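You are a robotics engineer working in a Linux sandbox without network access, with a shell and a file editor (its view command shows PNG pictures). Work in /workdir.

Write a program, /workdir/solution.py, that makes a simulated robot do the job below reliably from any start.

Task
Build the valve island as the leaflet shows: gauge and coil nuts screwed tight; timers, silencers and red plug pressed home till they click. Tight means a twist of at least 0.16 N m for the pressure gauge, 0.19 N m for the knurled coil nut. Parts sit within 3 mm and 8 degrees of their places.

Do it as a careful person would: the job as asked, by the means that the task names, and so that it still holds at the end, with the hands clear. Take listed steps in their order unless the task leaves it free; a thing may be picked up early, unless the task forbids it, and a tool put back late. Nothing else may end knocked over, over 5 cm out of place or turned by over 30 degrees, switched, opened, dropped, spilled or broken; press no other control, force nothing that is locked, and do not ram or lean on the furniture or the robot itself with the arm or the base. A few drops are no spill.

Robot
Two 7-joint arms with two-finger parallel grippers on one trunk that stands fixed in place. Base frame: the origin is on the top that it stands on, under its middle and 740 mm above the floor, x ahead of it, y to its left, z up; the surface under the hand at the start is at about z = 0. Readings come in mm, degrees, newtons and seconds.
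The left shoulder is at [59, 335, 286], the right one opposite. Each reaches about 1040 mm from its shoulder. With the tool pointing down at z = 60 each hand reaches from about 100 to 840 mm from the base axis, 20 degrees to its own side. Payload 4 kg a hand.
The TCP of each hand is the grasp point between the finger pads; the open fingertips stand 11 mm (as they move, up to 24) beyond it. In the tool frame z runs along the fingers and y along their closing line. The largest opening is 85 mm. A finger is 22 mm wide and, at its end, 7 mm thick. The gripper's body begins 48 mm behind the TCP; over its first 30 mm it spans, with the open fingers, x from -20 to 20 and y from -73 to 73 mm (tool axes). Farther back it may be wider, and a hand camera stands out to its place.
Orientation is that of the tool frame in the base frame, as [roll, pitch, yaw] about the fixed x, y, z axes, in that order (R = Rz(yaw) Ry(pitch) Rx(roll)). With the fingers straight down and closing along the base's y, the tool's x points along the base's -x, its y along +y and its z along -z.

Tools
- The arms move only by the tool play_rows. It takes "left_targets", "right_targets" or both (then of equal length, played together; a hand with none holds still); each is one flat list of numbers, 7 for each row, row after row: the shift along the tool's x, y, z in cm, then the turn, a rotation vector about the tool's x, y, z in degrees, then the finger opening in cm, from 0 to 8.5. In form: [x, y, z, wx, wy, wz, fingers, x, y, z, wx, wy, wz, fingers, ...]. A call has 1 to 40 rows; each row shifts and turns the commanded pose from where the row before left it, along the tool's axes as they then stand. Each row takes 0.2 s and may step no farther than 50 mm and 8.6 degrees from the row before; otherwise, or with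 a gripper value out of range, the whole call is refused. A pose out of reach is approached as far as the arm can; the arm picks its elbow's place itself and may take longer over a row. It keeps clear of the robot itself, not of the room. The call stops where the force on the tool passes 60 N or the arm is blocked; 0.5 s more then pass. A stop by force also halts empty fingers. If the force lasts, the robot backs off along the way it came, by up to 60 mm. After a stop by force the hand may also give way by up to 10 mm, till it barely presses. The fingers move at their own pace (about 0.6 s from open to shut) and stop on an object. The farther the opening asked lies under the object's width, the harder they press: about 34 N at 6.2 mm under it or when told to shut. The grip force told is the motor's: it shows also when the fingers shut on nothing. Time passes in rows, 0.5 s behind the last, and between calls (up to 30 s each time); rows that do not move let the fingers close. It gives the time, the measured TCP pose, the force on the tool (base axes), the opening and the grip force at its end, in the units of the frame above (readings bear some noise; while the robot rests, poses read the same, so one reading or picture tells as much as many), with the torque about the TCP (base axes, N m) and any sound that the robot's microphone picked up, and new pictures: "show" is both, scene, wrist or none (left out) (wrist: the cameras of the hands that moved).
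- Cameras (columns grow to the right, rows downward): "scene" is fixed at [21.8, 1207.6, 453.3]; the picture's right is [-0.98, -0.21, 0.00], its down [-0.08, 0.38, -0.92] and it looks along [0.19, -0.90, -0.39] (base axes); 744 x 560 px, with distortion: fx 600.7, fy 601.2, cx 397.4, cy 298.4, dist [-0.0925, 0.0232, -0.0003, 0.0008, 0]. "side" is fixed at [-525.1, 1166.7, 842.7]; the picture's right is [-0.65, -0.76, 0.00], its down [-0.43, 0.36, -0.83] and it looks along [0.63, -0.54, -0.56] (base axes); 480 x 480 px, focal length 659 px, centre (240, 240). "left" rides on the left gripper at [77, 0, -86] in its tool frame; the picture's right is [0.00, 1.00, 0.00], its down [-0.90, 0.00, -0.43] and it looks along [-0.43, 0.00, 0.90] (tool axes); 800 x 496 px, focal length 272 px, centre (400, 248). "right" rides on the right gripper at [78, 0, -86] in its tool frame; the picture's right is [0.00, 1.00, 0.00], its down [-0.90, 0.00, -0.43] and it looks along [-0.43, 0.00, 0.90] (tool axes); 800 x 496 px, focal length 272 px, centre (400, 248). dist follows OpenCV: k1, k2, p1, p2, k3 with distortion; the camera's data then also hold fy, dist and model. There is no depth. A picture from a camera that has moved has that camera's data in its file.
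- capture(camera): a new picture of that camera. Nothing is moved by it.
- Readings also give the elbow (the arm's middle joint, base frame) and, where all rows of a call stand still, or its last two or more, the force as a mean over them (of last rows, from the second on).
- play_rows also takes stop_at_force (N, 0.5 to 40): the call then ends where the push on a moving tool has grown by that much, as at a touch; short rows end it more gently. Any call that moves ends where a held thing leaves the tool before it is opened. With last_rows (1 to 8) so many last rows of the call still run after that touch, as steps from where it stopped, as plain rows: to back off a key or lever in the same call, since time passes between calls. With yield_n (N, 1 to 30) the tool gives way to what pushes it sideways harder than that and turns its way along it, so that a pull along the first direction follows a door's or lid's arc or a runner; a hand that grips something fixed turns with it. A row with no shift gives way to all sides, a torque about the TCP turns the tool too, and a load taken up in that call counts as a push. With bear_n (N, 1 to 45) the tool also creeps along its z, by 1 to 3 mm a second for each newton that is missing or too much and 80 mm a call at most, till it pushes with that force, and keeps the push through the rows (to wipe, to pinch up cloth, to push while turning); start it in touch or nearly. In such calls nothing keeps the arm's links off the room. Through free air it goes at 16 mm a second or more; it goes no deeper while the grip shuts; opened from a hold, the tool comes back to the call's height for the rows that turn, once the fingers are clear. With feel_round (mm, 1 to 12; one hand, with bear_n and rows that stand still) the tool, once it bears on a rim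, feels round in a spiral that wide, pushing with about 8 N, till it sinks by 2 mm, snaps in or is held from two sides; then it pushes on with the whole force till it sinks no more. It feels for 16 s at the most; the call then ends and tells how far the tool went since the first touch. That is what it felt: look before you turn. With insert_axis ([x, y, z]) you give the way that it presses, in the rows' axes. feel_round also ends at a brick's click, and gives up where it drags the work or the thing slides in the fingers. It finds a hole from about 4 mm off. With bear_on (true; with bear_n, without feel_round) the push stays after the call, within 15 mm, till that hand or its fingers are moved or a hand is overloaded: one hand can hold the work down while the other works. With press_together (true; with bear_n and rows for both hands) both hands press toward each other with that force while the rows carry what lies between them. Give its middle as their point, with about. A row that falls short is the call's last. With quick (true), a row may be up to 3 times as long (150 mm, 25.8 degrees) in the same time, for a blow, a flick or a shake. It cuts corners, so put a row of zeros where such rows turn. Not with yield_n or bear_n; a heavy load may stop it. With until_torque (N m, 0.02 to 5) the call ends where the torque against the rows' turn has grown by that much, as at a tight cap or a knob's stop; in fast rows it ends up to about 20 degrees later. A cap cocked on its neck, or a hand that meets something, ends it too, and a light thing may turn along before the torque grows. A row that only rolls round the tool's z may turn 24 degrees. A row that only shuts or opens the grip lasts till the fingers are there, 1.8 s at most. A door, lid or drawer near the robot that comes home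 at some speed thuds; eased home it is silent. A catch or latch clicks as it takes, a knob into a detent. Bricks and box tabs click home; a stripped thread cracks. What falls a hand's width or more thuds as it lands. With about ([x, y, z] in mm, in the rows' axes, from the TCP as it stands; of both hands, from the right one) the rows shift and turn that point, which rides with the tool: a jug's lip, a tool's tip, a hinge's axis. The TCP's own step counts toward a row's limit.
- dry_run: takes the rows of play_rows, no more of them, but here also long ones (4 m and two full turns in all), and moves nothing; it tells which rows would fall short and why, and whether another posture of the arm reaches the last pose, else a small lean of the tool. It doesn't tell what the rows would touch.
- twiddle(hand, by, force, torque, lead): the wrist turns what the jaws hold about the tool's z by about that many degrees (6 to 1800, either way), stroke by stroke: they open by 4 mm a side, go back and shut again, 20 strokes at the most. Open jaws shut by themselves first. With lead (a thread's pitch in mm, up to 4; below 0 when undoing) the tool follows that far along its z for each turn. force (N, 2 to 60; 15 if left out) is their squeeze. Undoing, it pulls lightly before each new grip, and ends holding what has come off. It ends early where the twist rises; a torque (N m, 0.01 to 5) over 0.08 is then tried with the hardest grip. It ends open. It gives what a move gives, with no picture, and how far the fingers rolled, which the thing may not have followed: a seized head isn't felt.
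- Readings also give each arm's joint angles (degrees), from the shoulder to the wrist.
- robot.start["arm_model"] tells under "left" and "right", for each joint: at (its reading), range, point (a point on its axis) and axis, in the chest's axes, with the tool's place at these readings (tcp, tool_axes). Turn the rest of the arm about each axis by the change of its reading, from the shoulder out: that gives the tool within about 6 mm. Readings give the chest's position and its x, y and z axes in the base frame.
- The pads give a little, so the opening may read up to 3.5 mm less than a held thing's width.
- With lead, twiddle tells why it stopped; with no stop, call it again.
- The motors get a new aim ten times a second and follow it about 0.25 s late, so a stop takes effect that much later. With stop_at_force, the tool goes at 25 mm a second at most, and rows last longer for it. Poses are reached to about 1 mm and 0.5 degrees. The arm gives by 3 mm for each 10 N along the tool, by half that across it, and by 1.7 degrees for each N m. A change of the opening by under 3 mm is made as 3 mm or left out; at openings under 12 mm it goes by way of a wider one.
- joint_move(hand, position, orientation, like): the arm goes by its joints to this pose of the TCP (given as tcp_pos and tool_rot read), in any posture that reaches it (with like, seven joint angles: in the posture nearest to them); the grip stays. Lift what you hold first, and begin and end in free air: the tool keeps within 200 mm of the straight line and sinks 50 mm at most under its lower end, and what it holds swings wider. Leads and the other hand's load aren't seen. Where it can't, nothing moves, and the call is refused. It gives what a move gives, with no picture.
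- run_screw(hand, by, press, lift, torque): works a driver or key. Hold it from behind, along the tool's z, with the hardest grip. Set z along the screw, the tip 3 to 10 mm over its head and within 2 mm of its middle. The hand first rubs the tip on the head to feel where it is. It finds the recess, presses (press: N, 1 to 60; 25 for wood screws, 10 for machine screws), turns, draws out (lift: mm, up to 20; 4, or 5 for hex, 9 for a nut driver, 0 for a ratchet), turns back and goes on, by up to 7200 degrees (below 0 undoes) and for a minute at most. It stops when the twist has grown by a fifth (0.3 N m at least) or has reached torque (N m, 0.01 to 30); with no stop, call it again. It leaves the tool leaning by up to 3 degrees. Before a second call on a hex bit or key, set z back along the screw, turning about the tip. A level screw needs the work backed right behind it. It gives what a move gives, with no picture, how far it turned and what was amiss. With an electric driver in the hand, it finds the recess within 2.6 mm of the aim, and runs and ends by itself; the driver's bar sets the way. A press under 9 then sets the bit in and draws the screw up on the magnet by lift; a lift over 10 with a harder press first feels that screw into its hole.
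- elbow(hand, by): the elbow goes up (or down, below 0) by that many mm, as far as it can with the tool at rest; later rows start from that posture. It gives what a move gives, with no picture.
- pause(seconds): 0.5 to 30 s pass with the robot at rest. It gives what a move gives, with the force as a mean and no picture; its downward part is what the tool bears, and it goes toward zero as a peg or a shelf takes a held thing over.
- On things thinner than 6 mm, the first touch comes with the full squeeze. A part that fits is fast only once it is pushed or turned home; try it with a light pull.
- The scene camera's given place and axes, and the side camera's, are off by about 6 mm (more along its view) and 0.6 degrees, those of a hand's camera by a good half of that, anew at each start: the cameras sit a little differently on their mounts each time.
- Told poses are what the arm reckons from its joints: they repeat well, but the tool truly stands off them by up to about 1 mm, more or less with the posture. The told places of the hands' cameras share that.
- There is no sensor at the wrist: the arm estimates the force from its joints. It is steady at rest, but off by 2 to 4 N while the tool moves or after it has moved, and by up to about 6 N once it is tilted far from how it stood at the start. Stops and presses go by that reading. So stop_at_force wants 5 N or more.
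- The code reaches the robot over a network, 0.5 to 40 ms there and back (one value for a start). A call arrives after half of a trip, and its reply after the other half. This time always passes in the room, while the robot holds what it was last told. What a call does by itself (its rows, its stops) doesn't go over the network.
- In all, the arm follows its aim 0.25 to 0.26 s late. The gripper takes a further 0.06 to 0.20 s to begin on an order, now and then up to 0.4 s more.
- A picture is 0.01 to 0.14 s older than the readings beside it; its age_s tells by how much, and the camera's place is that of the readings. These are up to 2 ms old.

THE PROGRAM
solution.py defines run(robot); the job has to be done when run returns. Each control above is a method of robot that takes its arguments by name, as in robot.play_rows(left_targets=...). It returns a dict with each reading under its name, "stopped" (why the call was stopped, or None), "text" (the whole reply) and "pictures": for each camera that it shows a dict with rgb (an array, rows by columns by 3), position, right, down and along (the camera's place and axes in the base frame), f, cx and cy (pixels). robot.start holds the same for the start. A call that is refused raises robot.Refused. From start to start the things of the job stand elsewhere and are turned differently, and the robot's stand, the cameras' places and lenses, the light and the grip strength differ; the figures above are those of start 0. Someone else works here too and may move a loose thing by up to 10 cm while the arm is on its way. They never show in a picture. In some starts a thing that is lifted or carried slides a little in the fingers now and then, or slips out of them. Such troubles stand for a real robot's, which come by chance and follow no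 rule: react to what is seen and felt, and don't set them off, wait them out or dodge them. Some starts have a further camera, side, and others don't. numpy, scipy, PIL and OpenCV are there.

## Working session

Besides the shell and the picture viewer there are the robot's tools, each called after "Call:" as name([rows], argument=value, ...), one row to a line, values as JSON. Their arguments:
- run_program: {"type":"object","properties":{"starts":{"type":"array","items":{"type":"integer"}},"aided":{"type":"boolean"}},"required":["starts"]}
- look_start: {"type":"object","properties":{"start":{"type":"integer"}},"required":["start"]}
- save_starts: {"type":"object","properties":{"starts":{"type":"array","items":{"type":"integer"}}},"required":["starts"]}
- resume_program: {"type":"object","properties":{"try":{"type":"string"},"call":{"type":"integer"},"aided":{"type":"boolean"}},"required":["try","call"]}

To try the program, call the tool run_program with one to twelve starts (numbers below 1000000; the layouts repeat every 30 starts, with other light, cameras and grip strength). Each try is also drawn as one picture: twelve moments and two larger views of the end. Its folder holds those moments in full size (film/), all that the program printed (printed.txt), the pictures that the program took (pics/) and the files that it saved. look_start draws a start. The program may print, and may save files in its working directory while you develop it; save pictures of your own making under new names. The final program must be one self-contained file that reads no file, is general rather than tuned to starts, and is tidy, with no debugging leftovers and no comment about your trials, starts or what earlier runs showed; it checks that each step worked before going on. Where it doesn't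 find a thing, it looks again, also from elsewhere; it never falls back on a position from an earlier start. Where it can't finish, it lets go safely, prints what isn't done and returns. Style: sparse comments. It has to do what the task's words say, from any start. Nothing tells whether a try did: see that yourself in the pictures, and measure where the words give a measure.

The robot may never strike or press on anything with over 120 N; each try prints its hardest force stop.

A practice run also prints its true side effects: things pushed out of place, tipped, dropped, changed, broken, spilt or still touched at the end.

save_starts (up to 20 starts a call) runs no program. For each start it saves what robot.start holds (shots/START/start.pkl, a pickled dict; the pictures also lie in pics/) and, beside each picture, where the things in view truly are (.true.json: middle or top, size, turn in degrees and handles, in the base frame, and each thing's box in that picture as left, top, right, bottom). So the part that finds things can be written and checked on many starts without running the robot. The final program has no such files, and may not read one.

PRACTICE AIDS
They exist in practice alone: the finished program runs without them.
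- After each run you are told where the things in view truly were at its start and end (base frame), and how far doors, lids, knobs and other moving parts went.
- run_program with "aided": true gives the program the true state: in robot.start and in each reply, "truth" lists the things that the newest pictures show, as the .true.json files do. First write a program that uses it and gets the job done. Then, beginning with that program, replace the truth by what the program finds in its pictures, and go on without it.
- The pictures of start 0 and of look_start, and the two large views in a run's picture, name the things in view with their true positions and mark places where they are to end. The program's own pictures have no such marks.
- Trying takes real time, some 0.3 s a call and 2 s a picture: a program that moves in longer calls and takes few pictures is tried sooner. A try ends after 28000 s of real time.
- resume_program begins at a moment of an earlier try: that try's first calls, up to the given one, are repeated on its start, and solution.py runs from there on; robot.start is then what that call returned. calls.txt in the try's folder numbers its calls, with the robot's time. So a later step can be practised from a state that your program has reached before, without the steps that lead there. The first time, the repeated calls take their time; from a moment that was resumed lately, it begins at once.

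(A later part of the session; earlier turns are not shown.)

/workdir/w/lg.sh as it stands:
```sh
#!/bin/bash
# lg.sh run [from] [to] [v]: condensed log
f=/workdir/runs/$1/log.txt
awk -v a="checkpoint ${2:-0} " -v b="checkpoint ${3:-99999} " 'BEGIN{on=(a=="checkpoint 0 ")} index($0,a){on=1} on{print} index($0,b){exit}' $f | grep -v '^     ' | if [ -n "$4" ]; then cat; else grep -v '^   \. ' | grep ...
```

Call:
run_program(starts=[48,49,50,52,53,54,55,56,59,60,61,62], aided=true)

```text
start 48: the program ran to its end; ended at 965 s after 439 calls; force stops 0; side effects: none; picture: runs/035_start48/film.png
truly, at the start (base frame, mm): black solenoid coil middle [431.0, 597.0, 18.0], turned 88.0 degrees; black solenoid coil middle [384.0, 538.0, 18.0], turned 102.0 degrees; black solenoid coil middle [401.0, 457.0, 18.0], turned 105.0 degrees; bronze silencer middle [477.0, 671.0, 8.0], turned -149.0 degrees; bronze silencer middle [345.0, 704.0, 8.0], turned -150.0 degrees; red blanking plug middle [141.0, 727.0, 7.0], turned 123.0 degrees; pressure gauge middle [121.0, 626.0, 19.0], turned -23.0 degrees; knurled coil nut middle [166.0, 567.0, 7.0], turned -5.0 degrees; yellow cycle timer middle [215.0, 407.0, 15.0], turned 109.0 degrees; knurled coil nut middle [274.0, 394.0, 7.0], turned 159.0 degrees; yellow cycle timer middle [276.0, 324.0, 15.0], turned -50.0 degrees; knurled coil nut middle [181.0, 473.0, 7.0], turned -81.0 degrees; yellow cycle timer middle [114.0, 250.0, 15.0], turned -9.0 degrees; large red gauge cup middle [392.0, 116.0, 38.0], turned -90.0 degrees; grey console deck middle [393.0, -40.0, 5.0], turned -90.0 degrees; blue riser middle [270.0, 160.0, 32.0], turned -90.0 degrees
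truly, at the end (base frame, mm): black solenoid coil middle [286.0, 509.0, 50.0], turned -91.0 degrees; black solenoid coil middle [286.0, 621.0, 50.0], turned -91.0 degrees; black solenoid coil middle [286.0, 565.0, 50.0], turned -90.0 degrees; bronze silencer middle [217.0, 638.0, 46.0], turned 173.0 degrees; bronze silencer middle [217.0, 492.0, 46.0], turned -76.0 degrees; red blanking plug middle [217.0, 595.0, 37.0], turned 167.0 degrees; pressure gauge middle [217.0, 545.0, 45.0], turned -9.0 degrees; knurled coil nut middle [302.0, 565.0, 75.0], turned -136.0 degrees; yellow cycle timer middle [270.0, 565.0, 67.0], turned -90.0 degrees; knurled coil nut middle [302.0, 509.0, 75.0], turned 132.0 degrees; yellow cycle timer middle [270.0, 621.0, 67.0], turned 90.0 degrees; knurled coil nut middle [302.0, 621.0, 75.0], turned -77.0 degrees; yellow cycle timer middle [270.0, 509.0, 67.0], turned -90.0 degrees; leaflet middle [453.0, -725.0, 133.0], turned -90.0 degrees; clamp sleeve middle [314.0, -285.0, 30.0], turned -90.0 degrees

start 49: the program ran to its end; ended at 959 s after 423 calls; force stops 0; side effects: none; picture: runs/035_start49/film.png
truly, at the start (base frame, mm): black solenoid coil middle [368.0, 82.0, 18.0], turned -119.0 degrees; black solenoid coil middle [465.0, 379.0, 18.0], turned -111.0 degrees; black solenoid coil middle [414.0, -36.0, 18.0], turned -147.0 degrees; bronze silencer middle [424.0, 254.0, 8.0], turned 149.0 degrees; bronze silencer middle [411.0, 305.0, 8.0], turned 156.0 degrees; red blanking plug middle [337.0, 289.0, 7.0], turned -62.0 degrees; pressure gauge middle [382.0, 174.0, 19.0], turned -162.0 degrees; knurled coil nut middle [194.0, -104.0, 7.0], turned 40.0 degrees; yellow cycle timer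 middle [170.0, -4.0, 15.0], turned 8.0 degrees; knurled coil nut middle [452.0, 84.0, 7.0], turned -169.0 degrees; yellow cycle timer middle [88.0, 241.0, 15.0], turned -12.0 degrees; knurled coil nut middle [484.0, 135.0, 7.0], turned 113.0 degrees; yellow cycle timer middle [142.0, 158.0, 15.0], turned -100.0 degrees; brass thumb nut middle [392.0, -150.0, 7.0], turned 180.0 degrees; brass anvil middle [331.0, -165.0, 8.0], turned -90.0 degrees; leaflet middle [614.0, 165.0, 133.0], turned -90.0 degrees
truly, at the end (base frame, mm): black solenoid coil middle [286.0, 221.0, 50.0], turned -90.0 degrees; black solenoid coil middle [287.0, 165.0, 50.0], turned -90.0 degrees; black solenoid coil middle [286.0, 109.0, 50.0], turned -89.0 degrees; bronze silencer middle [217.0, 238.0, 46.0], turned -173.0 degrees; bronze silencer middle [217.0, 92.0, 46.0], turned -10.0 degrees; red blanking plug middle [217.0, 195.0, 37.0], turned 169.0 degrees; pressure gauge middle [217.0, 145.0, 45.0], turned -177.0 degrees; knurled coil nut middle [302.0, 165.0, 75.0], turned 13.0 degrees; yellow cycle timer middle [270.0, 221.0, 67.0], turned -90.0 degrees; knurled coil nut middle [302.0, 109.0, 75.0], turned 179.0 degrees; yellow cycle timer middle [270.0, 165.0, 67.0], turned -90.0 degrees; knurled coil nut middle [302.0, 221.0, 75.0], turned 132.0 degrees; yellow cycle timer middle [270.0, 109.0, 67.0], turned -89.0 degrees; small green gauge cup middle [392.0, -596.0, 38.0], turned -90.0 degrees; clamp sleeve middle [314.0, -630.0, 30.0], turned -90.0 degrees; grey console deck middle [393.0, -440.0, 5.0], turned -90.0 degrees
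Trying again: the silencer slipped out of the fingers.

start 50: the program ran to its end; ended at 953 s after 376 calls; force stops 0; side effects: vi gauge on the floor; picture: runs/035_start50/film.png
truly, at the start (base frame, mm): black solenoid coil middle [425.0, 659.0, 18.0], turned -127.0 degrees; black solenoid coil middle [367.0, 420.0, 18.0], turned -41.0 degrees; black solenoid coil middle [400.0, 527.0, 18.0], turned -75.0 degrees; bronze silencer middle [138.0, 650.0, 8.0], turned 134.0 degrees; bronze silencer middle [130.0, 442.0, 8.0], turned -90.0 degrees; red blanking plug middle [402.0, 593.0, 7.0], turned -35.0 degrees; pressure gauge middle [289.0, 796.0, 19.0], turned -43.0 degrees; knurled coil nut middle [126.0, 519.0, 7.0], turned 30.0 degrees; yellow cycle timer middle [301.0, 333.0, 15.0], turned 69.0 degrees; knurled coil nut middle [59.0, 563.0, 7.0], turned 166.0 degrees; yellow cycle timer middle [241.0, 388.0, 15.0], turned -47.0 degrees; knurled coil nut middle [449.0, 419.0, 7.0], turned -55.0 degrees; yellow cycle timer middle [90.0, 251.0, 15.0], turned 6.0 degrees; large red gauge cup middle [392.0, 116.0, 38.0], turned -90.0 degrees; grey console deck middle [393.0, -40.0, 5.0], turned -90.0 degrees; blue riser middle [270.0, 160.0, 32.0], turned -90.0 degrees
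truly, at the end (base frame, mm): black solenoid coil middle [425.0, 659.0, 18.0], turned -127.0 degrees; black solenoid coil middle [367.0, 420.0, 18.0], turned -41.0 degrees; black solenoid coil middle [400.0, 527.0, 18.0], turned -75.0 degrees; bronze silencer middle [138.0, 650.0, 8.0], turned 134.0 degrees; bronze silencer middle [130.0, 442.0, 8.0], turned -90.0 degrees; red blanking plug middle [402.0, 593.0, 7.0], turned -35.0 degrees; pressure gauge middle [-1289.0, 2144.0, -720.0], turned -38.0 degrees; knurled coil nut middle [126.0, 519.0, 7.0], turned 30.0 degrees; yellow cycle timer middle [301.0, 333.0, 15.0], turned 69.0 degrees; knurled coil nut middle [59.0, 563.0, 7.0], turned 166.0 degrees; yellow cycle timer middle [241.0, 388.0, 15.0], turned -47.0 degrees; knurled coil nut middle [449.0, 419.0, 7.0], turned -55.0 degrees; yellow cycle timer middle [90.0, 251.0, 15.0], turned 6.0 degrees; leaflet middle [453.0, -725.0, 133.0], turned -90.0 degrees; clamp sleeve middle [314.0, -285.0, 30.0], turned -90.0 degrees
Trying again: the pressure gauge slipped out of the fingers.
Trying again: no pressure gauge is to be seen.
Trying again: no pressure gauge is to be seen.
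Trying again: no pressure gauge is to be seen.
Trying again: no pressure gauge is to be seen.
Trying again: no pressure gauge is to be seen.
Trying again: no pressure gauge is to be seen.
Trying again: no pressure gauge is to be seen.
Trying again: no pressure gauge is to be seen.
Trying again: no pressure gauge is to be seen.
Trying again: no pressure gauge is to be seen.
Trying again: no pressure gauge is to be seen.
Trying again: no pressure gauge is to be seen.
Not done: 1 of 1, pressure gauge.
Not done: 3 of 3, coil.
Not done: 3 of 3, coil nut.
Not done: 3 of 3, timer.
Not done: 2 of 2, silencer.
Not done: 1 of 1, red plug.

start 52: the program ran to its end; ended at 960 s after 409 calls; force stops 0; side effects: none; picture: runs/035_start52/film.png
truly, at the start (base frame, mm): black solenoid coil middle [436.0, 326.0, 18.0], turned -59.0 degrees; black solenoid coil middle [359.0, 171.0, 18.0], turned -23.0 degrees; black solenoid coil middle [443.0, 200.0, 18.0], turned 96.0 degrees; bronze silencer middle [378.0, 442.0, 8.0], turned -152.0 degrees; bronze silencer middle [443.0, 107.0, 8.0], turned 83.0 degrees; red blanking plug middle [270.0, 436.0, 7.0], turned 147.0 degrees; pressure gauge middle [149.0, 139.0, 19.0], turned 14.0 degrees; knurled coil nut middle [319.0, 49.0, 7.0], turned -24.0 degrees; yellow cycle timer middle [446.0, 17.0, 15.0], turned -162.0 degrees; knurled coil nut middle [310.0, -3.0, 7.0], turned 89.0 degrees; yellow cycle timer middle [126.0, -60.0, 15.0], turned 116.0 degrees; knurled coil nut middle [394.0, -25.0, 7.0], turned -171.0 degrees; yellow cycle timer middle [241.0, 12.0, 15.0], turned 3.0 degrees; brass thumb nut middle [392.0, -100.0, 7.0], turned 180.0 degrees; brass anvil middle [331.0, -115.0,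 8.0], turned -90.0 degrees; blue riser middle [270.0, -132.0, 32.0], turned -90.0 degrees
truly, at the end (base frame, mm): black solenoid coil middle [286.0, 159.0, 50.0], turned -90.0 degrees; black solenoid coil middle [286.0, 215.0, 50.0], turned -90.0 degrees; black solenoid coil middle [286.0, 271.0, 50.0], turned -89.0 degrees; bronze silencer middle [217.0, 288.0, 46.0], turned -164.0 degrees; bronze silencer middle [217.0, 142.0, 46.0], turned -99.0 degrees; red blanking plug middle [217.0, 245.0, 37.0], turned -165.0 degrees; pressure gauge middle [217.0, 195.0, 45.0], turned 13.0 degrees; knurled coil nut middle [302.0, 159.0, 75.0], turned 26.0 degrees; yellow cycle timer middle [270.0, 271.0, 67.0], turned -90.0 degrees; knurled coil nut middle [302.0, 215.0, 75.0], turned 167.0 degrees; yellow cycle timer middle [270.0, 215.0, 67.0], turned -90.0 degrees; knurled coil nut middle [302.0, 271.0, 75.0], turned -48.0 degrees; yellow cycle timer middle [270.0, 159.0, 67.0], turned 90.0 degrees; small green gauge cup middle [392.0, -546.0, 38.0], turned -90.0 degrees; clamp sleeve middle [314.0, -580.0, 30.0], turned -90.0 degrees; clamp sleeve middle [314.0, -635.0, 30.0], turned -90.0 degrees
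Trying again: the timer isn't where it was seen.

start 53: the program ran to its end; ended at 1138 s after 487 calls; force stops 0; side effects: none; picture: runs/035_start53/film.png
truly, at the start (base frame, mm): black solenoid coil middle [450.0, 339.0, 18.0], turned -116.0 degrees; black solenoid coil middle [397.0, 169.0, 18.0], turned -118.0 degrees; black solenoid coil middle [474.0, 199.0, 18.0], turned -4.0 degrees; bronze silencer middle [236.0, 304.0, 8.0], turned -26.0 degrees; bronze silencer middle [390.0, 308.0, 8.0], turned -107.0 degrees; red blanking plug middle [331.0, 110.0, 7.0], turned -175.0 degrees; pressure gauge middle [285.0, 40.0, 19.0], turned 28.0 degrees; knurled coil nut middle [442.0, 60.0, 7.0], turned 8.0 degrees; yellow cycle timer middle [105.0, -10.0, 15.0], turned 80.0 degrees; knurled coil nut middle [453.0, -32.0, 7.0], turned 26.0 degrees; yellow cycle timer middle [217.0, -9.0, 15.0], turned 60.0 degrees; knurled coil nut middle [157.0, 35.0, 7.0], turned -14.0 degrees; yellow cycle timer middle [390.0, 28.0, 15.0], turned 55.0 degrees; brass thumb nut middle [392.0, -150.0, 7.0], turned 180.0 degrees; brass anvil middle [331.0, -165.0, 8.0], turned -90.0 degrees; blue riser middle [270.0, -182.0, 32.0], turned -90.0 degrees
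truly, at the end (base frame, mm): black solenoid coil middle [286.0, 165.0, 50.0], turned -90.0 degrees; black solenoid coil middle [286.0, 109.0, 50.0], turned -90.0 degrees; black solenoid coil middle [286.0, 221.0, 50.0], turned -90.0 degrees; bronze silencer middle [217.0, 238.0, 46.0], turned -161.0 degrees; bronze silencer middle [217.0, 92.0, 46.0], turned -146.0 degrees; red blanking plug middle [217.0, 195.0, 37.0], turned 124.0 degrees; pressure gauge middle [217.0, 145.0, 45.0], turned 27.0 degrees; knurled coil nut middle [302.0, 165.0, 75.0], turned 24.0 degrees; yellow cycle timer middle [270.0, 165.0, 67.0], turned -90.0 degrees; knurled coil nut middle [302.0, 109.0, 75.0], turned 2.0 degrees; yellow cycle timer middle [270.0, 221.0, 67.0], turned 90.0 degrees; knurled coil nut middle [302.0, 221.0, 75.0], turned 156.0 degrees; yellow cycle timer middle [270.0, 109.0, 67.0], turned 90.0 degrees; small green gauge cup middle [392.0, -596.0, 38.0], turned -90.0 degrees; clamp sleeve middle [314.0, -630.0, 30.0], turned -90.0 degrees; grey console deck middle [393.0, -440.0, 5.0], turned -90.0 degrees
Trying again: the coil isn't where it was seen.
Trying again: the coil slipped out of the fingers.

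start 54: the program ran to its end; ended at 927 s after 428 calls; force stops 0; side effects: none; picture: runs/035_start54/film.png
truly, at the start (base frame, mm): black solenoid coil middle [403.0, 498.0, 18.0], turned 7.0 degrees; black solenoid coil middle [356.0, 582.0, 18.0], turned -86.0 degrees; black solenoid coil middle [316.0, 424.0, 18.0], turned -117.0 degrees; bronze silencer middle [124.0, 641.0, 8.0], turned -120.0 degrees; bronze silencer middle [449.0, 691.0, 8.0], turned 57.0 degrees; red blanking plug middle [108.0, 491.0, 7.0], turned 88.0 degrees; pressure gauge middle [265.0, 690.0, 19.0], turned 90.0 degrees; knurled coil nut middle [133.0, 545.0, 7.0], turned 107.0 degrees; yellow cycle timer middle [173.0, 695.0, 15.0], turned -88.0 degrees; knurled coil nut middle [336.0, 487.0, 7.0], turned 151.0 degrees; yellow cycle timer middle [254.0, 360.0, 15.0], turned 159.0 degrees; knurled coil nut middle [170.0, 390.0, 7.0], turned -170.0 degrees; yellow cycle timer middle [453.0, 348.0, 15.0], turned 132.0 degrees; large red gauge cup middle [392.0, 116.0, 38.0], turned -90.0 degrees; grey console deck middle [393.0, -40.0, 5.0], turned -90.0 degrees; leaflet middle [614.0, -40.0, 133.0], turned -90.0 degrees
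truly, at the end (base frame, mm): black solenoid coil middle [286.0, 509.0, 50.0], turned -91.0 degrees; black solenoid coil middle [287.0, 621.0, 50.0], turned -91.0 degrees; black solenoid coil middle [287.0, 565.0, 50.0], turned -91.0 degrees; bronze silencer middle [217.0, 492.0, 46.0], turned -93.0 degrees; bronze silencer middle [217.0, 638.0, 46.0], turned 141.0 degrees; red blanking plug middle [217.0, 595.0, 37.0], turned -168.0 degrees; pressure gauge middle [217.0, 545.0, 45.0], turned 96.0 degrees; knurled coil nut middle [302.0, 565.0, 75.0], turned 4.0 degrees; yellow cycle timer middle [271.0, 621.0, 67.0], turned -90.0 degrees; knurled coil nut middle [302.0, 509.0, 75.0], turned 171.0 degrees; yellow cycle timer middle [271.0, 565.0, 67.0], turned -90.0 degrees; knurled coil nut middle [302.0, 621.0, 75.0], turned -76.0 degrees; yellow cycle timer middle [271.0, 509.0, 67.0], turned 90.0 degrees; leaflet middle [453.0, -725.0, 133.0], turned -90.0 degrees; clamp sleeve middle [314.0, -285.0, 30.0], turned -90.0 degrees
Trying again: the red plug slipped out of the fingers.

start 55: the program ran to its end; ended at 1038 s after 436 calls; force stops 0; side effects: none; picture: runs/035_start55/film.png
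truly, at the start (base frame, mm): black solenoid coil middle [446.0, 289.0, 18.0], turned -27.0 degrees; black solenoid coil middle [436.0, 150.0, 18.0], turned -14.0 degrees; black solenoid coil middle [377.0, 38.0, 18.0], turned -71.0 degrees; bronze silencer middle [313.0, 307.0, 8.0], turned -16.0 degrees; bronze silencer middle [129.0, 264.0, 8.0], turned 111.0 degrees; red blanking plug middle [387.0, 227.0, 7.0], turned -16.0 degrees; pressure gauge middle [451.0, 367.0, 19.0], turned -156.0 degrees; knurled coil nut middle [184.0, 257.0, 7.0], turned -18.0 degrees; yellow cycle timer middle [365.0, 122.0, 15.0], turned -175.0 degrees; knurled coil nut middle [129.0, -25.0, 7.0], turned -169.0 degrees; yellow cycle timer middle [155.0, 195.0, 15.0], turned -49.0 degrees; knurled coil nut middle [88.0, 92.0, 7.0], turned -85.0 degrees; yellow cycle timer middle [245.0, -17.0, 15.0], turned -65.0 degrees; brass thumb nut middle [392.0, -150.0, 7.0], turned 180.0 degrees; leaflet middle [614.0, 165.0, 133.0], turned -90.0 degrees; brass anvil middle [331.0, -165.0, 8.0], turned -90.0 degrees
truly, at the end (base frame, mm): black solenoid coil middle [286.0, 165.0, 50.0], turned -90.0 degrees; black solenoid coil middle [286.0, 221.0, 50.0], turned -90.0 degrees; black solenoid coil middle [286.0, 109.0, 50.0], turned -90.0 degrees; bronze silencer middle [217.0, 92.0, 46.0], turned 171.0 degrees; bronze silencer middle [217.0, 238.0, 46.0], turned -114.0 degrees; red blanking plug middle [217.0, 195.0, 37.0], turned 145.0 degrees; pressure gauge middle [217.0, 145.0, 45.0], turned 84.0 degrees; knurled coil nut middle [302.0, 221.0, 75.0], turned -43.0 degrees; yellow cycle timer middle [270.0, 165.0, 67.0], turned -91.0 degrees; knurled coil nut middle [302.0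, 165.0, 75.0], turned -180.0 degrees; yellow cycle timer middle [270.0, 221.0, 67.0], turned -90.0 degrees; knurled coil nut middle [302.0, 109.0, 75.0], turned -7.0 degrees; yellow cycle timer middle [270.0, 109.0, 67.0], turned -90.0 degrees; small green gauge cup middle [392.0, -596.0, 38.0], turned -90.0 degrees; clamp sleeve middle [314.0, -630.0, 30.0], turned -90.0 degrees; grey console deck middle [393.0, -440.0, 5.0], turned -90.0 degrees

start 56: the program ran to its end; ended at 1012 s after 448 calls; force stops 0; side effects: none; picture: runs/035_start56/film.png
truly, at the start (base frame, mm): black solenoid coil middle [463.0, 753.0, 18.0], turned -111.0 degrees; black solenoid coil middle [363.0, 609.0, 18.0], turned -142.0 degrees; black solenoid coil middle [104.0, 485.0, 18.0], turned -8.0 degrees; bronze silencer middle [445.0, 669.0, 8.0], turned 36.0 degrees; bronze silencer middle [214.0, 678.0, 8.0], turned 172.0 degrees; red blanking plug middle [477.0, 478.0, 7.0], turned -139.0 degrees; pressure gauge middle [159.0, 687.0, 19.0], turned -53.0 degrees; knurled coil nut middle [361.0, 397.0, 7.0], turned -17.0 degrees; yellow cycle timer middle [39.0, 457.0, 15.0], turned 96.0 degrees; knurled coil nut middle [344.0, 343.0, 7.0], turned -111.0 degrees; yellow cycle timer middle [443.0, 592.0, 15.0], turned -23.0 degrees; knurled coil nut middle [409.0, 380.0, 7.0], turned 17.0 degrees; yellow cycle timer middle [287.0, 361.0, 15.0], turned 135.0 degrees; large red gauge cup middle [392.0, 116.0, 38.0], turned -90.0 degrees; leaflet middle [614.0, 565.0, 133.0], turned -90.0 degrees; grey console deck middle [393.0, -40.0, 5.0], turned -90.0 degrees
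truly, at the end (base frame, mm): black solenoid coil middle [286.0, 509.0, 50.0], turned -90.0 degrees; black solenoid coil middle [286.0, 621.0, 50.0], turned -90.0 degrees; black solenoid coil middle [286.0, 565.0, 50.0], turned -89.0 degrees; bronze silencer middle [217.0, 638.0, 46.0], turned 76.0 degrees; bronze silencer middle [217.0, 492.0, 46.0], turned -87.0 degrees; red blanking plug middle [217.0, 595.0, 37.0], turned 169.0 degrees; pressure gauge middle [217.0, 545.0, 45.0], turned -52.0 degrees; knurled coil nut middle [302.0, 565.0, 75.0], turned 14.0 degrees; yellow cycle timer middle [271.0, 565.0, 67.0], turned 91.0 degrees; knurled coil nut middle [302.0, 509.0, 75.0], turned -29.0 degrees; yellow cycle timer middle [271.0, 621.0, 67.0], turned -90.0 degrees; knurled coil nut middle [302.0, 621.0, 75.0], turned 13.0 degrees; yellow cycle timer middle [270.0, 509.0, 67.0], turned 90.0 degrees; leaflet middle [453.0, -725.0, 133.0], turned -90.0 degrees; clamp sleeve middle [314.0, -285.0, 30.0], turned -90.0 degrees
Trying again: the coil nut isn't where it was seen.

start 59: the program ran to its end; ended at 868 s after 389 calls; force stops 0; side effects: none; picture: runs/035_start59/film.png
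truly, at the start (base frame, mm): black solenoid coil middle [123.0, 583.0, 18.0], turned -125.0 degrees; black solenoid coil middle [440.0, 632.0, 18.0], turned 81.0 degrees; black solenoid coil middle [385.0, 307.0, 18.0], turned 99.0 degrees; bronze silencer middle [418.0, 732.0, 8.0], turned 86.0 degrees; bronze silencer middle [132.0, 441.0, 8.0], turned -63.0 degrees; red blanking plug middle [73.0, 676.0, 7.0], turned -90.0 degrees; pressure gauge middle [479.0, 550.0, 19.0], turned -177.0 degrees; knurled coil nut middle [192.0, 446.0, 7.0], turned 148.0 degrees; yellow cycle timer middle [67.0, 455.0, 15.0], turned 97.0 degrees; knurled coil nut middle [366.0, 460.0, 7.0], turned -39.0 degrees; yellow cycle timer middle [404.0, 514.0, 15.0], turned 132.0 degrees; knurled coil nut middle [281.0, 364.0, 7.0], turned 58.0 degrees; yellow cycle timer middle [352.0, 383.0, 15.0], turned 24.0 degrees; large red gauge cup middle [392.0, 116.0, 38.0], turned -90.0 degrees; grey console deck middle [393.0, -40.0, 5.0], turned -90.0 degrees; leaflet middle [614.0, -40.0, 133.0], turned -90.0 degrees
truly, at the end (base frame, mm): black solenoid coil middle [287.0, 565.0, 50.0], turned -90.0 degrees; black solenoid coil middle [286.0, 621.0, 50.0], turned -90.0 degrees; black solenoid coil middle [286.0, 509.0, 50.0], turned -90.0 degrees; bronze silencer middle [217.0, 492.0, 46.0], turned -74.0 degrees; bronze silencer middle [217.0, 638.0, 46.0], turned 168.0 degrees; red blanking plug middle [217.0, 595.0, 37.0], turned 144.0 degrees; pressure gauge middle [217.0, 545.0, 45.0], turned 157.0 degrees; knurled coil nut middle [302.0, 621.0, 75.0], turned 91.0 degrees; yellow cycle timer middle [271.0, 565.0, 67.0], turned 90.0 degrees; knurled coil nut middle [302.0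, 509.0, 75.0], turned 39.0 degrees; yellow cycle timer middle [270.0, 509.0, 67.0], turned 90.0 degrees; knurled coil nut middle [302.0, 565.0, 75.0], turned 122.0 degrees; yellow cycle timer middle [270.0, 621.0, 67.0], turned 90.0 degrees; leaflet middle [453.0, -725.0, 133.0], turned -90.0 degrees; clamp sleeve middle [314.0, -285.0, 30.0], turned -90.0 degrees

start 60: the program ran to its end; ended at 980 s after 461 calls; force stops 0; side effects: none; picture: runs/035_start60/film.png
truly, at the start (base frame, mm): black solenoid coil middle [286.0, 396.0, 18.0], turned 81.0 degrees; black solenoid coil middle [414.0, 314.0, 18.0], turned -114.0 degrees; black solenoid coil middle [310.0, 575.0, 18.0], turned -142.0 degrees; bronze silencer middle [127.0, 680.0, 8.0], turned -115.0 degrees; bronze silencer middle [428.0, 603.0, 8.0], turned -15.0 degrees; red blanking plug middle [415.0, 504.0, 7.0], turned 17.0 degrees; pressure gauge middle [376.0, 414.0, 19.0], turned -180.0 degrees; knurled coil nut middle [316.0, 297.0, 7.0], turned -61.0 degrees; yellow cycle timer middle [267.0, 261.0, 15.0], turned 171.0 degrees; knurled coil nut middle [437.0, 243.0, 7.0], turned 24.0 degrees; yellow cycle timer middle [136.0, 229.0, 15.0], turned 105.0 degrees; knurled coil nut middle [90.0, 527.0, 7.0], turned -128.0 degrees; yellow cycle timer middle [208.0, 340.0, 15.0], turned -44.0 degrees; leaflet middle [564.0, 515.0, 133.0], turned -90.0 degrees; large red gauge cup middle [342.0, 66.0, 38.0], turned -90.0 degrees; datum ball middle [342.0, 138.0, 22.0], turned 180.0 degrees
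truly, at the end (base frame, mm): black solenoid coil middle [236.0, 459.0, 50.0], turned -90.0 degrees; black solenoid coil middle [236.0, 515.0, 50.0], turned -90.0 degrees; black solenoid coil middle [236.0, 571.0, 50.0], turned -90.0 degrees; bronze silencer middle [167.0, 442.0, 46.0], turned -54.0 degrees; bronze silencer middle [167.0, 588.0, 46.0], turned 135.0 degrees; red blanking plug middle [167.0, 545.0, 37.0], turned 177.0 degrees; pressure gauge middle [167.0, 495.0, 45.0], turned -161.0 degrees; knurled coil nut middle [252.0, 515.0, 75.0], turned 5.0 degrees; yellow cycle timer middle [220.0, 571.0, 67.0], turned -90.0 degrees; knurled coil nut middle [252.0, 571.0, 75.0], turned -110.0 degrees; yellow cycle timer middle [220.0, 515.0, 67.0], turned -89.0 degrees; knurled coil nut middle [252.0, 459.0, 75.0], turned -175.0 degrees; yellow cycle timer middle [220.0, 459.0, 67.0], turned -90.0 degrees; clamp sleeve middle [264.0, -335.0, 30.0], turned -90.0 degrees; leaflet middle [403.0, -775.0, 133.0], turned -90.0 degrees; blue clamp finger middle [342.0, -329.0, 5.0], turned -90.0 degrees

start 61: the program ran to its end; ended at 1005 s after 442 calls; force stops 0; side effects: none; picture: runs/035_start61/film.png
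truly, at the start (base frame, mm): black solenoid coil middle [109.0, 98.0, 18.0], turned 115.0 degrees; black solenoid coil middle [438.0, 30.0, 18.0], turned 177.0 degrees; black solenoid coil middle [449.0, 136.0, 18.0], turned -104.0 degrees; bronze silencer middle [176.0, 344.0, 8.0], turned -68.0 degrees; bronze silencer middle [148.0, 216.0, 8.0], turned 5.0 degrees; red blanking plug middle [336.0, 220.0, 7.0], turned -124.0 degrees; pressure gauge middle [281.0, 447.0, 20.0], turned 179.0 degrees; knurled coil nut middle [178.0, -87.0, 7.0], turned 107.0 degrees; yellow cycle timer middle [368.0, 150.0, 15.0], turned 57.0 degrees; knurled coil nut middle [325.0, 74.0, 7.0], turned 92.0 degrees; yellow cycle timer middle [212.0, 77.0, 15.0], turned -4.0 degrees; knurled coil nut middle [267.0, 30.0, 7.0], turned 166.0 degrees; yellow cycle timer middle [409.0, 296.0, 15.0], turned -26.0 degrees; brass thumb nut middle [392.0, -100.0, 7.0], turned 180.0 degrees; brass anvil middle [331.0, -115.0, 8.0], turned -90.0 degrees; blue riser middle [270.0, -132.0, 32.0], turned -90.0 degrees
truly, at the end (base frame, mm): black solenoid coil middle [286.0, 215.0, 50.0], turned -90.0 degrees; black solenoid coil middle [286.0, 271.0, 50.0], turned -90.0 degrees; black solenoid coil middle [286.0, 159.0, 50.0], turned -90.0 degrees; bronze silencer middle [217.0, 142.0, 46.0], turned -62.0 degrees; bronze silencer middle [217.0, 288.0, 46.0], turned -115.0 degrees; red blanking plug middle [217.0, 245.0, 37.0], turned 160.0 degrees; pressure gauge middle [217.0, 195.0, 45.0], turned -110.0 degrees; knurled coil nut middle [302.0, 271.0, 75.0], turned -143.0 degrees; yellow cycle timer middle [271.0, 159.0, 67.0], turned 90.0 degrees; knurled coil nut middle [302.0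, 159.0, 75.0], turned -146.0 degrees; yellow cycle timer middle [270.0, 215.0, 67.0], turned 90.0 degrees; knurled coil nut middle [302.0, 215.0, 75.0], turned -158.0 degrees; yellow cycle timer middle [270.0, 271.0, 67.0], turned 90.0 degrees; small green gauge cup middle [392.0, -546.0, 38.0], turned -90.0 degrees; clamp sleeve middle [314.0, -580.0, 30.0], turned -90.0 degrees; clamp sleeve middle [314.0, -635.0, 30.0], turned -90.0 degrees
Trying again: the right hand didn't get to its place.

start 62: the program ran to its end; ended at 843 s after 380 calls; force stops 0; side effects: none; picture: runs/035_start62/film.png
truly, at the start (base frame, mm): black solenoid coil middle [264.0, 320.0, 18.0], turned -18.0 degrees; black solenoid coil middle [424.0, 329.0, 18.0], turned 3.0 degrees; black solenoid coil middle [401.0, 621.0, 18.0], turned 132.0 degrees; bronze silencer middle [336.0, 785.0, 8.0], turned 168.0 degrees; bronze silencer middle [412.0, 447.0, 8.0], turned 33.0 degrees; red blanking plug middle [478.0, 635.0, 7.0], turned 121.0 degrees; pressure gauge middle [143.0, 611.0, 19.0], turned 119.0 degrees; knurled coil nut middle [392.0, 410.0, 7.0], turned 102.0 degrees; yellow cycle timer middle [187.0, 689.0, 15.0], turned 18.0 degrees; knurled coil nut middle [294.0, 403.0, 7.0], turned -110.0 degrees; yellow cycle timer middle [385.0, 541.0, 15.0], turned 175.0 degrees; knurled coil nut middle [114.0, 504.0, 7.0], turned -122.0 degrees; yellow cycle timer middle [218.0, 396.0, 15.0], turned -40.0 degrees; large red gauge cup middle [392.0, 116.0, 38.0], turned -90.0 degrees; grey console deck middle [393.0, -40.0, 5.0], turned -90.0 degrees; blue riser middle [270.0, 160.0, 32.0], turned -90.0 degrees
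truly, at the end (base frame, mm): black solenoid coil middle [286.0, 565.0, 50.0], turned -90.0 degrees; black solenoid coil middle [286.0, 509.0, 50.0], turned -90.0 degrees; black solenoid coil middle [286.0, 621.0, 50.0], turned -90.0 degrees; bronze silencer middle [217.0, 492.0, 46.0], turned -45.0 degrees; bronze silencer middle [217.0, 638.0, 46.0], turned 163.0 degrees; red blanking plug middle [217.0, 595.0, 37.0], turned -125.0 degrees; pressure gauge middle [217.0, 545.0, 45.0], turned 89.0 degrees; knurled coil nut middle [302.0, 509.0, 75.0], turned -151.0 degrees; yellow cycle timer middle [270.0, 566.0, 67.0], turned -90.0 degrees; knurled coil nut middle [302.0, 565.0, 75.0], turned -63.0 degrees; yellow cycle timer middle [270.0, 621.0, 67.0], turned -91.0 degrees; knurled coil nut middle [302.0, 621.0, 75.0], turned -91.0 degrees; yellow cycle timer middle [271.0, 509.0, 67.0], turned -90.0 degrees; leaflet middle [453.0, -725.0, 133.0], turned -90.0 degrees; clamp sleeve middle [314.0, -285.0, 30.0], turned -90.0 degrees
```

```bash
cd /workdir && ls runs | tail -15 && W=230 bash w/lg.sh 035_start50 0 100 v | head -80
```

```text
032_start47
033_start47
034_start30
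035_start48
035_start49
035_start50
035_start52
035_start53
035_start54
035_start55
035_start56
035_start59
035_start60
035_start61
035_start62
== checkpoint 0 fitted 0 cpu 0
manifold 2 0.62
manifold 5 0.08
   . 1 t6 r n27 [354.2,-500.4,400.3] e [-0.1,-0.3,0.3] 0.4 F [-1.7,0.5,2.1] Tz 0.11 w 85.10 q [14,3,49,87,-3,91,4]
   . 2 t9 l n7 [237.4,579.1,219.2] e [-0.6,0.3,-0.1] 0.3 F [-0.1,-0.2,0.1] Tz 0.12 w 85.10 q [-68,8,2,118,-18,58,-70]
view 1 <[237.4, 579.1, 219.2] z[0.22, -0.13, -0.97] x[-0.84, 0.48, -0.26]> [0.05,0.08,-0.0] [-0.15,0.41,-0.17]
   . 4 t13 l n12 [276.1,589.6,219.0] e [0.1,-0.1,-0.3] 0.3 F [0.3,-1.0,-1.9] Tz 0.10 w 85.10 q [-63,21,-15,100,3,74,-12]
view 2 <[276.1, 589.6, 219.0] z[-0.13, -0.22, -0.97] x[0.49, 0.84, -0.26]> [0.11,-0.1,0.04] [0.61,1.05,-0.16]
   . 6 t16 l n12 [286.7,551.0,219.3] e [-0.2,-0.7,-0.0] 0.4 F [-1.2,0.3,-0.8] Tz -0.04 w 85.10 q [-60,16,-36,111,24,67,44]
view 3 <[286.7, 551.0, 219.3] z[-0.23, 0.13, -0.96] x[0.83, -0.48, -0.27]> [-0.01,-0.18,0.05] [1.04,0.71,-0.08]
   . 8 t19 l n12 [249.4,540.6,219.5] e [0.5,-0.2,0.2] 0.4 F [-1.4,0.6,-2.6] Tz -0.23 w 85.10 q [-80,-7,-32,132,-1,39,169]
view 4 <[249.4, 540.6, 219.5] z[0.13, 0.23, -0.96] x[-0.48, -0.84, -0.26]> [-0.07,-0.07,-0.01] [0.59,-0.11,0.08]
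   . 10 t23 l n16 [250.9,566.1,138.6] e [0.4,0.4,-0.0] 0.4 F [-1.3,1.5,0.5] Tz 0.30 w 85.10 q [-54,23,-16,117,19,54,26]
view 5 <[250.9, 566.1, 138.6] z[-0.26, -0.01, -0.97] x[0.97, -0.0, -0.26]> [0.01,-0.15,0.07] [0.73,0.85,-0.07]
   . 12 t26 l n12 [261.8,552.7,138.5] e [-0.2,-0.6,-0.1] 0.2 F [-0.7,-1.4,-0.9] Tz 0.19 w 85.10 q [-57,22,-1,117,-10,54,-27]
view 6 <[261.8, 552.7, 138.5] z[-0.0, -0.26, -0.97] x[-0.0, 0.97, -0.26]> [0.13,-0.09,0.07] [0.09,1.09,-0.16]
   . 14 t29 l n12 [274.0,564.9,139.4] e [-0.4,0.2,0.8] 0.4 F [-1.0,1.2,0.3] Tz -0.12 w 85.10 q [-48,12,16,133,-34,32,-89]
view 7 <[274.0, 564.9, 139.4] z[0.27, -0.0, -0.96] x[-0.96, -0.0, -0.27]> [0.03,0.03,0.02] [0.16,-0.18,-0.26]
  guesses [0.58,0.58,0.58,0.58,0.58,0.58,0.58,0.58,0.58,0.58,0.58,0.58]
calibrated <[260.2, 564.6, 0.0] z[0.0, -0.0, 1.0] x[1.0, -0.01, -0.0]> -0.50 [4.07,-2.1,1.83] [0.04,-0.81,0.2] 0.58 [178.33,170.18,158.04]
== checkpoint 15 fitted 0 cpu 8
   . 16 t38 l n5 [95.2,589.8,122.6] e [-0.4,-0.2,0.4] 0.3 F [0.1,1.5,0.6] Tz 0.00 w 85.10 q [-34,21,35,132,10,39,-120]
view 8 <[95.2, 589.8, 122.6] z[-0.34, -0.0, -0.94] x[-0.94, 0.0, 0.34]> [0.1,0.09,0.0] [-0.05,0.26,-0.21]
   . 18 t42 l n12 [396.9,326.1,138.3] e [1.1,2.2,-3.3] 0.5 F [-1.2,0.3,-0.4] Tz 0.01 w 85.10 q [-3,19,-4,120,2,42,-93]
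view 9 <[396.9, 326.1, 138.3] z[-0.01, -0.0, -1.0] x[-0.0, 1.0, -0.0]> [0.14,-0.12,-0.01] [0.28,1.05,0.06]
   . 20 t47 l n20 [440.0,739.1,148.1] e [1.1,-1.3,2.9] 0.5 F [-1.6,0.2,0.0] Tz -0.15 w 85.10 q [-56,44,-31,81,40,65,74]
view 10 <[440.0, 739.1, 148.1] z[-0.12, 0.23, -0.97] x[0.48, -0.84, -0.26]> [-0.08,-0.12,0.06] [1.45,0.17,-0.22]
found pressure gauge [291.76,795.74,18.28] <[291.8, 795.6, 0.0] z[-0.0, 0.01, 1.0] x[1.0, -0.0, 0.0]> 0.49
found coil [399.77,525.27,18.09] <[415.3, 529.2, 0.1] z[-0.0, 0.01, 1.0] x[0.97, 0.25, 0.0]> 0.56
found coil [365.68,419.09,18.12] <[376.2, 431.0, 0.1] z[-0.0, 0.0, 1.0] x[0.66, 0.75, -0.0]> 0.46
found coil [425.75,657.62,18.1] <[438.5, 648.0, 0.1] z[0.0, -0.0, 1.0] x[0.79, -0.61, -0.0]> 0.45
found coil nut [125.99,519.55,7.03] <[126.0, 519.5, 0.0] z[-0.0, 0.0, 1.0] x[1.0, -0.0, 0.0]> 0.46
found coil nut [58.92,564.11,7.03] <[58.9, 564.1, 0.0] z[-0.0, 0.0, 1.0] x[1.0, 0.0, 0.0]> 0.43
found coil nut [449.02,417.99,7.03] <[449.0, 418.0, 0.0] z[0.0, -0.0, 1.0] x[1.0, -0.0, -0.0]> 0.41
found timer [239.79,387.8,15.21] <[239.7, 387.8, 0.1] z[0.0, 0.0, 1.0] x[0.73, 0.68, -0.0]> 0.57
found timer [298.8,332.56,15.23] <[298.8, 332.5, 0.1] z[-0.0, 0.0, 1.0] x[-0.93, 0.36, -0.0]> 0.46
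found silencer [138.69,650.93,7.78] <[155.5, 633.3, 7.9] z[-0.69, 0.73, -0.01] x[-0.0, 0.0, 1.0]> 0.47
found silencer [129.46,441.37,7.8] <[129.6, 465.7, 7.8] z[-0.0, -1.0, -0.0] x[-0.0, -0.0, 1.0]> 0.45
found red plug [401.53,591.66,6.51] <[414.4, 582.4, 6.5] z[-0.81, 0.59, 0.0] x[0.0, -0.0, 1.0]> 0.59
   . 22 t80 l n10 [243.8,402.1,145.4] e [-0.3,1.0,0.2] 0.4 F [-0.1,0.4,0.0] Tz 0.11 w 85.10 q [-37,13,-35,133,20,51,18]
view 11 <[243.8, 402.1, 145.4] z[-0.23, 0.13, -0.96] x[0.83, -0.48, -0.26]> [-0.01,-0.16,0.07] [1.44,0.65,-0.12]
   . 24 t83 l n8 [-13.9,560.4,201.7] e [-0.1,-0.5,0.4] 0.2 F [-1.0,-0.9,-1.1] Tz -0.06 w 85.10 q [-128,8,1,124,-18,62,139]
view 12 <[-13.9, 560.4, 201.7] z[0.35, -0.0, -0.94] x[0.94, -0.0, 0.35]> [0.03,-0.19,0.01] [1.19,1.13,0.09]
   . 26 t88 l n15 [383.6,303.1,121.2] e [0.7,-0.1,-0.8] 0.3 F [-0.8,0.4,0.9] Tz -0.17 w 85.10 q [48,16,35,140,22,14,-66]
view 13 <[383.6, 303.1, 121.2] z[0.29, 0.18, -0.94] x[0.81, 0.47, 0.34]> [0.06,-0.21,-0.02] [0.93,1.32,0.33]
found timer [86.96,251.87,15.23] <[86.9, 251.8, 0.1] z[0.0, 0.0, 1.0] x[-0.1, 1.0, -0.0]> 0.54
== checkpoint 27 fitted 0 cpu 48
pick left pressure gauge [291.76,795.74,18.28] cost 7.82 <[291.7, 799.3, 40.5] z[0.0, -0.26, -0.96] x[0.0, 0.96, -0.26]> [67.0,55.0,71.0,-6.0,68.0,-19.0] None 40 10
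   . 28 t98 l n13 [291.8,799.6,92.4] e [0.1,0.3,-3.1] 0.5 F [0.7,0.3,-0.7] Tz 0.20 w 50.60 q [-58,52,19,70,-20,76,-10]
view 14 <[291.8, 799.6, 92.4] z[0.01, -0.27, -0.96] x[0.0, 0.96, -0.27]> [0.21,-0.02,0.08] [-0.18,1.3,0.05]
  rests 0:0.62 0:0.62 1:0.05 2:0.06 3:0.07
confirm pressure gauge [-2.7,-0.77,-0.78] 179.68 0.62
   . 30 t99 l n1 [289.4,798.7,79.9] e [0.3,0.5,-2.7] 0.4 F [1.6,1.2,-0.4] Tz 0.12 w 50.60 q [-58,52,19,72,-20,73,-10]
   . 31 t101 l n6 [289.0,798.2,54.0] e [-0.1,0.0,-0.6] 0.5 F [0.5,0.5,-1.5] Tz 0.16 w 50.60 q [-58,54,18,73,-20,70,-9]
   . 32 t102 l n2 [289.0,798.2,45.8] e [-0.1,0.0,0.2] 0.5 F [0.1,0.5,-1.7] Tz 0.11 w 50.60 q [-58,55,18,73,-21,69,-9]
   . 33 t103 l n2 [289.4,798.3,40.9] e [0.3,0.1,0.3] 0.4 F [-0.4,0.4,-0.6] Tz 0.16 w 50.60 q [-58,55,18,73,-21,69,-9]
   . 34 t104 l n1 [289.3,798.3,40.9] e [0.2,0.1,0.3] 0.4 F [-0.4,0.4,-0.5] Tz 0.18 w 40.00 q [-58,55,18,73,-21,69,-9]
put True <[217.0, 545.0, 26.5] z[0.0, -0.0, 1.0] x[1.0, -0.01, -0.0]> cost 6.22 <[217.1, 548.6, 67.3] z[-0.0, -0.26, -0.97] x[0.01, 0.97, -0.26]> [62.0,29.0,126.0,-11.0,39.0,-18.0]
   . 35 t106 l n11 [271.8,701.7,113.6] e [54.7,153.1,27.1] 0.5 F [-0.4,1.4,-0.8] Tz 0.03 w 0.00 q [-53,39,19,93,-19,65,-10] heard: thud STOP the held thing left the tool; the co
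trouble 
!! Trying again: the pressure gauge slipped out of the fingers.
   . 36 t107 l n2 [271.5,701.5,169.0] e [-0.3,-0.2,0.4] 0.1 F [-1.5,0.7,-1.2] Tz 0.05 w 0.00 q [-52,34,20,90,-17,73,-12]
== checkpoint 36 fitted 0 cpu 49
   . 37 t110 l n4 [198.9,769.6,145.0] e [-0.8,0.8,-0.3] 0.1 F [-0.2,1.4,-1.1] Tz 0.04 w 0.00 q [-63,39,27,87,-26,72,-22]
view 15 <[198.9, 769.6, 145.0] z[0.13, -0.22, -0.97] x[-0.48, 0.84, -0.26]> [0.13,0.04,-0.02] [-0.08,0.9,-0.17]
   . 39 t111 l n4 [265.1,701.9,145.5] e [0.5,-1.2,0.3] 0.3 F [-1.1,-1.5,-1.7] Tz -0.06 w 0.00 q [-50,31,32,104,-35,60,-50]
view 16 <[265.1, 701.9, 145.5] z[0.22, -0.13, -0.97] x[-0.84, 0.48, -0.26]> [0.04,0.06,0.01] [0.07,0.46,0.17]
   . 41 t114 l n12 [251.3,679.0,142.0] e [-0.1,0.4,0.3] 0.4 F [-0.1,0.1,-1.1] Tz -0.13 w 0.00 q [-49,24,16,110,-9,46,11]
view 17 <[251.3, 679.0, 142.0] z[0.0, 0.0, -1.0] x[0.5, 0.86, 0.0]> [0.13,-0.09,0.06] [0.37,1.31,-0.07]
   . 43 t124 l n12 [93.1,530.7,146.2] e [1.0,0.3,0.8] 0.2 F [0.4,0.3,0.6] Tz 0.02 w 0.00 q [-63,9,40,137,-22,48,-29]
view 18 <[93.1, 530.7, 146.2] z[0.22, -0.13, -0.97] x[-0.84, 0.48, -0.26]> [0.09,0.06,0.07] [-0.14,0.27,-0.01]
   . 45 t128 l n16 [415.5,389.7,141.7] e [0.2,0.6,0.1] 0.1 F [-0.1,1.5,-1.3] Tz -0.17 w 0.00 q [-8,20,2,117,-1,43,-19]
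view 19 <[415.5, 389.7, 141.7] z[-0.0, -0.0, -1.0] x[0.87, 0.5, -0.0]> [0.06,-0.18,0.01] [0.64,1.23,-0.11]
   . 47 t130 l n8 [277.5,409.1,144.8] e [-0.6,-0.3,-0.4] 0.1 F [-1.1,0.0,1.4] Tz -0.04 w 0.00 q [-14,14,-7,129,14,50,26]
view 20 <[277.5, 409.1, 144.8] z[-0.22, 0.13, -0.97] x[0.84, -0.48, -0.26]> [0.0,-0.14,0.02] [0.79,0.46,-0.15]
   . 49 t143 l n27 [99.2,591.9,122.5] e [-0.9,-0.6,0.3] 0.4 F [-1.7,-1.0,1.0] Tz -0.09 w 0.00 q [-23,25,50,131,0,39,-108]
view 21 <[99.2, 591.9, 122.5] z[-0.34, -0.01, -0.94] x[-0.94, -0.0, 0.34]> [0.02,-0.0,0.02] [-0.16,-0.02,0.26]
   . 51 t144 l n1 [99.5,592.0,122.6] e [-0.6,-0.5,0.4] 0.3 F [-0.7,-0.4,0.2] Tz 0.01 w 0.00 q [-44,20,21,130,17,41,-128]
   . 52 t147 l n10 [491.7,587.2,120.6] e [0.4,-0.1,-1.4] 0.6 F [-1.0,0.3,-1.2] Tz -0.07 w 0.00 q [-20,50,11,69,2,80,-152]
view 22 <[491.7, 587.2, 120.6] z[-0.35, 0.01, -0.94] x[-0.94, -0.0, 0.35]> [0.02,0.02,0.03] [-0.05,0.06,0.47]
```

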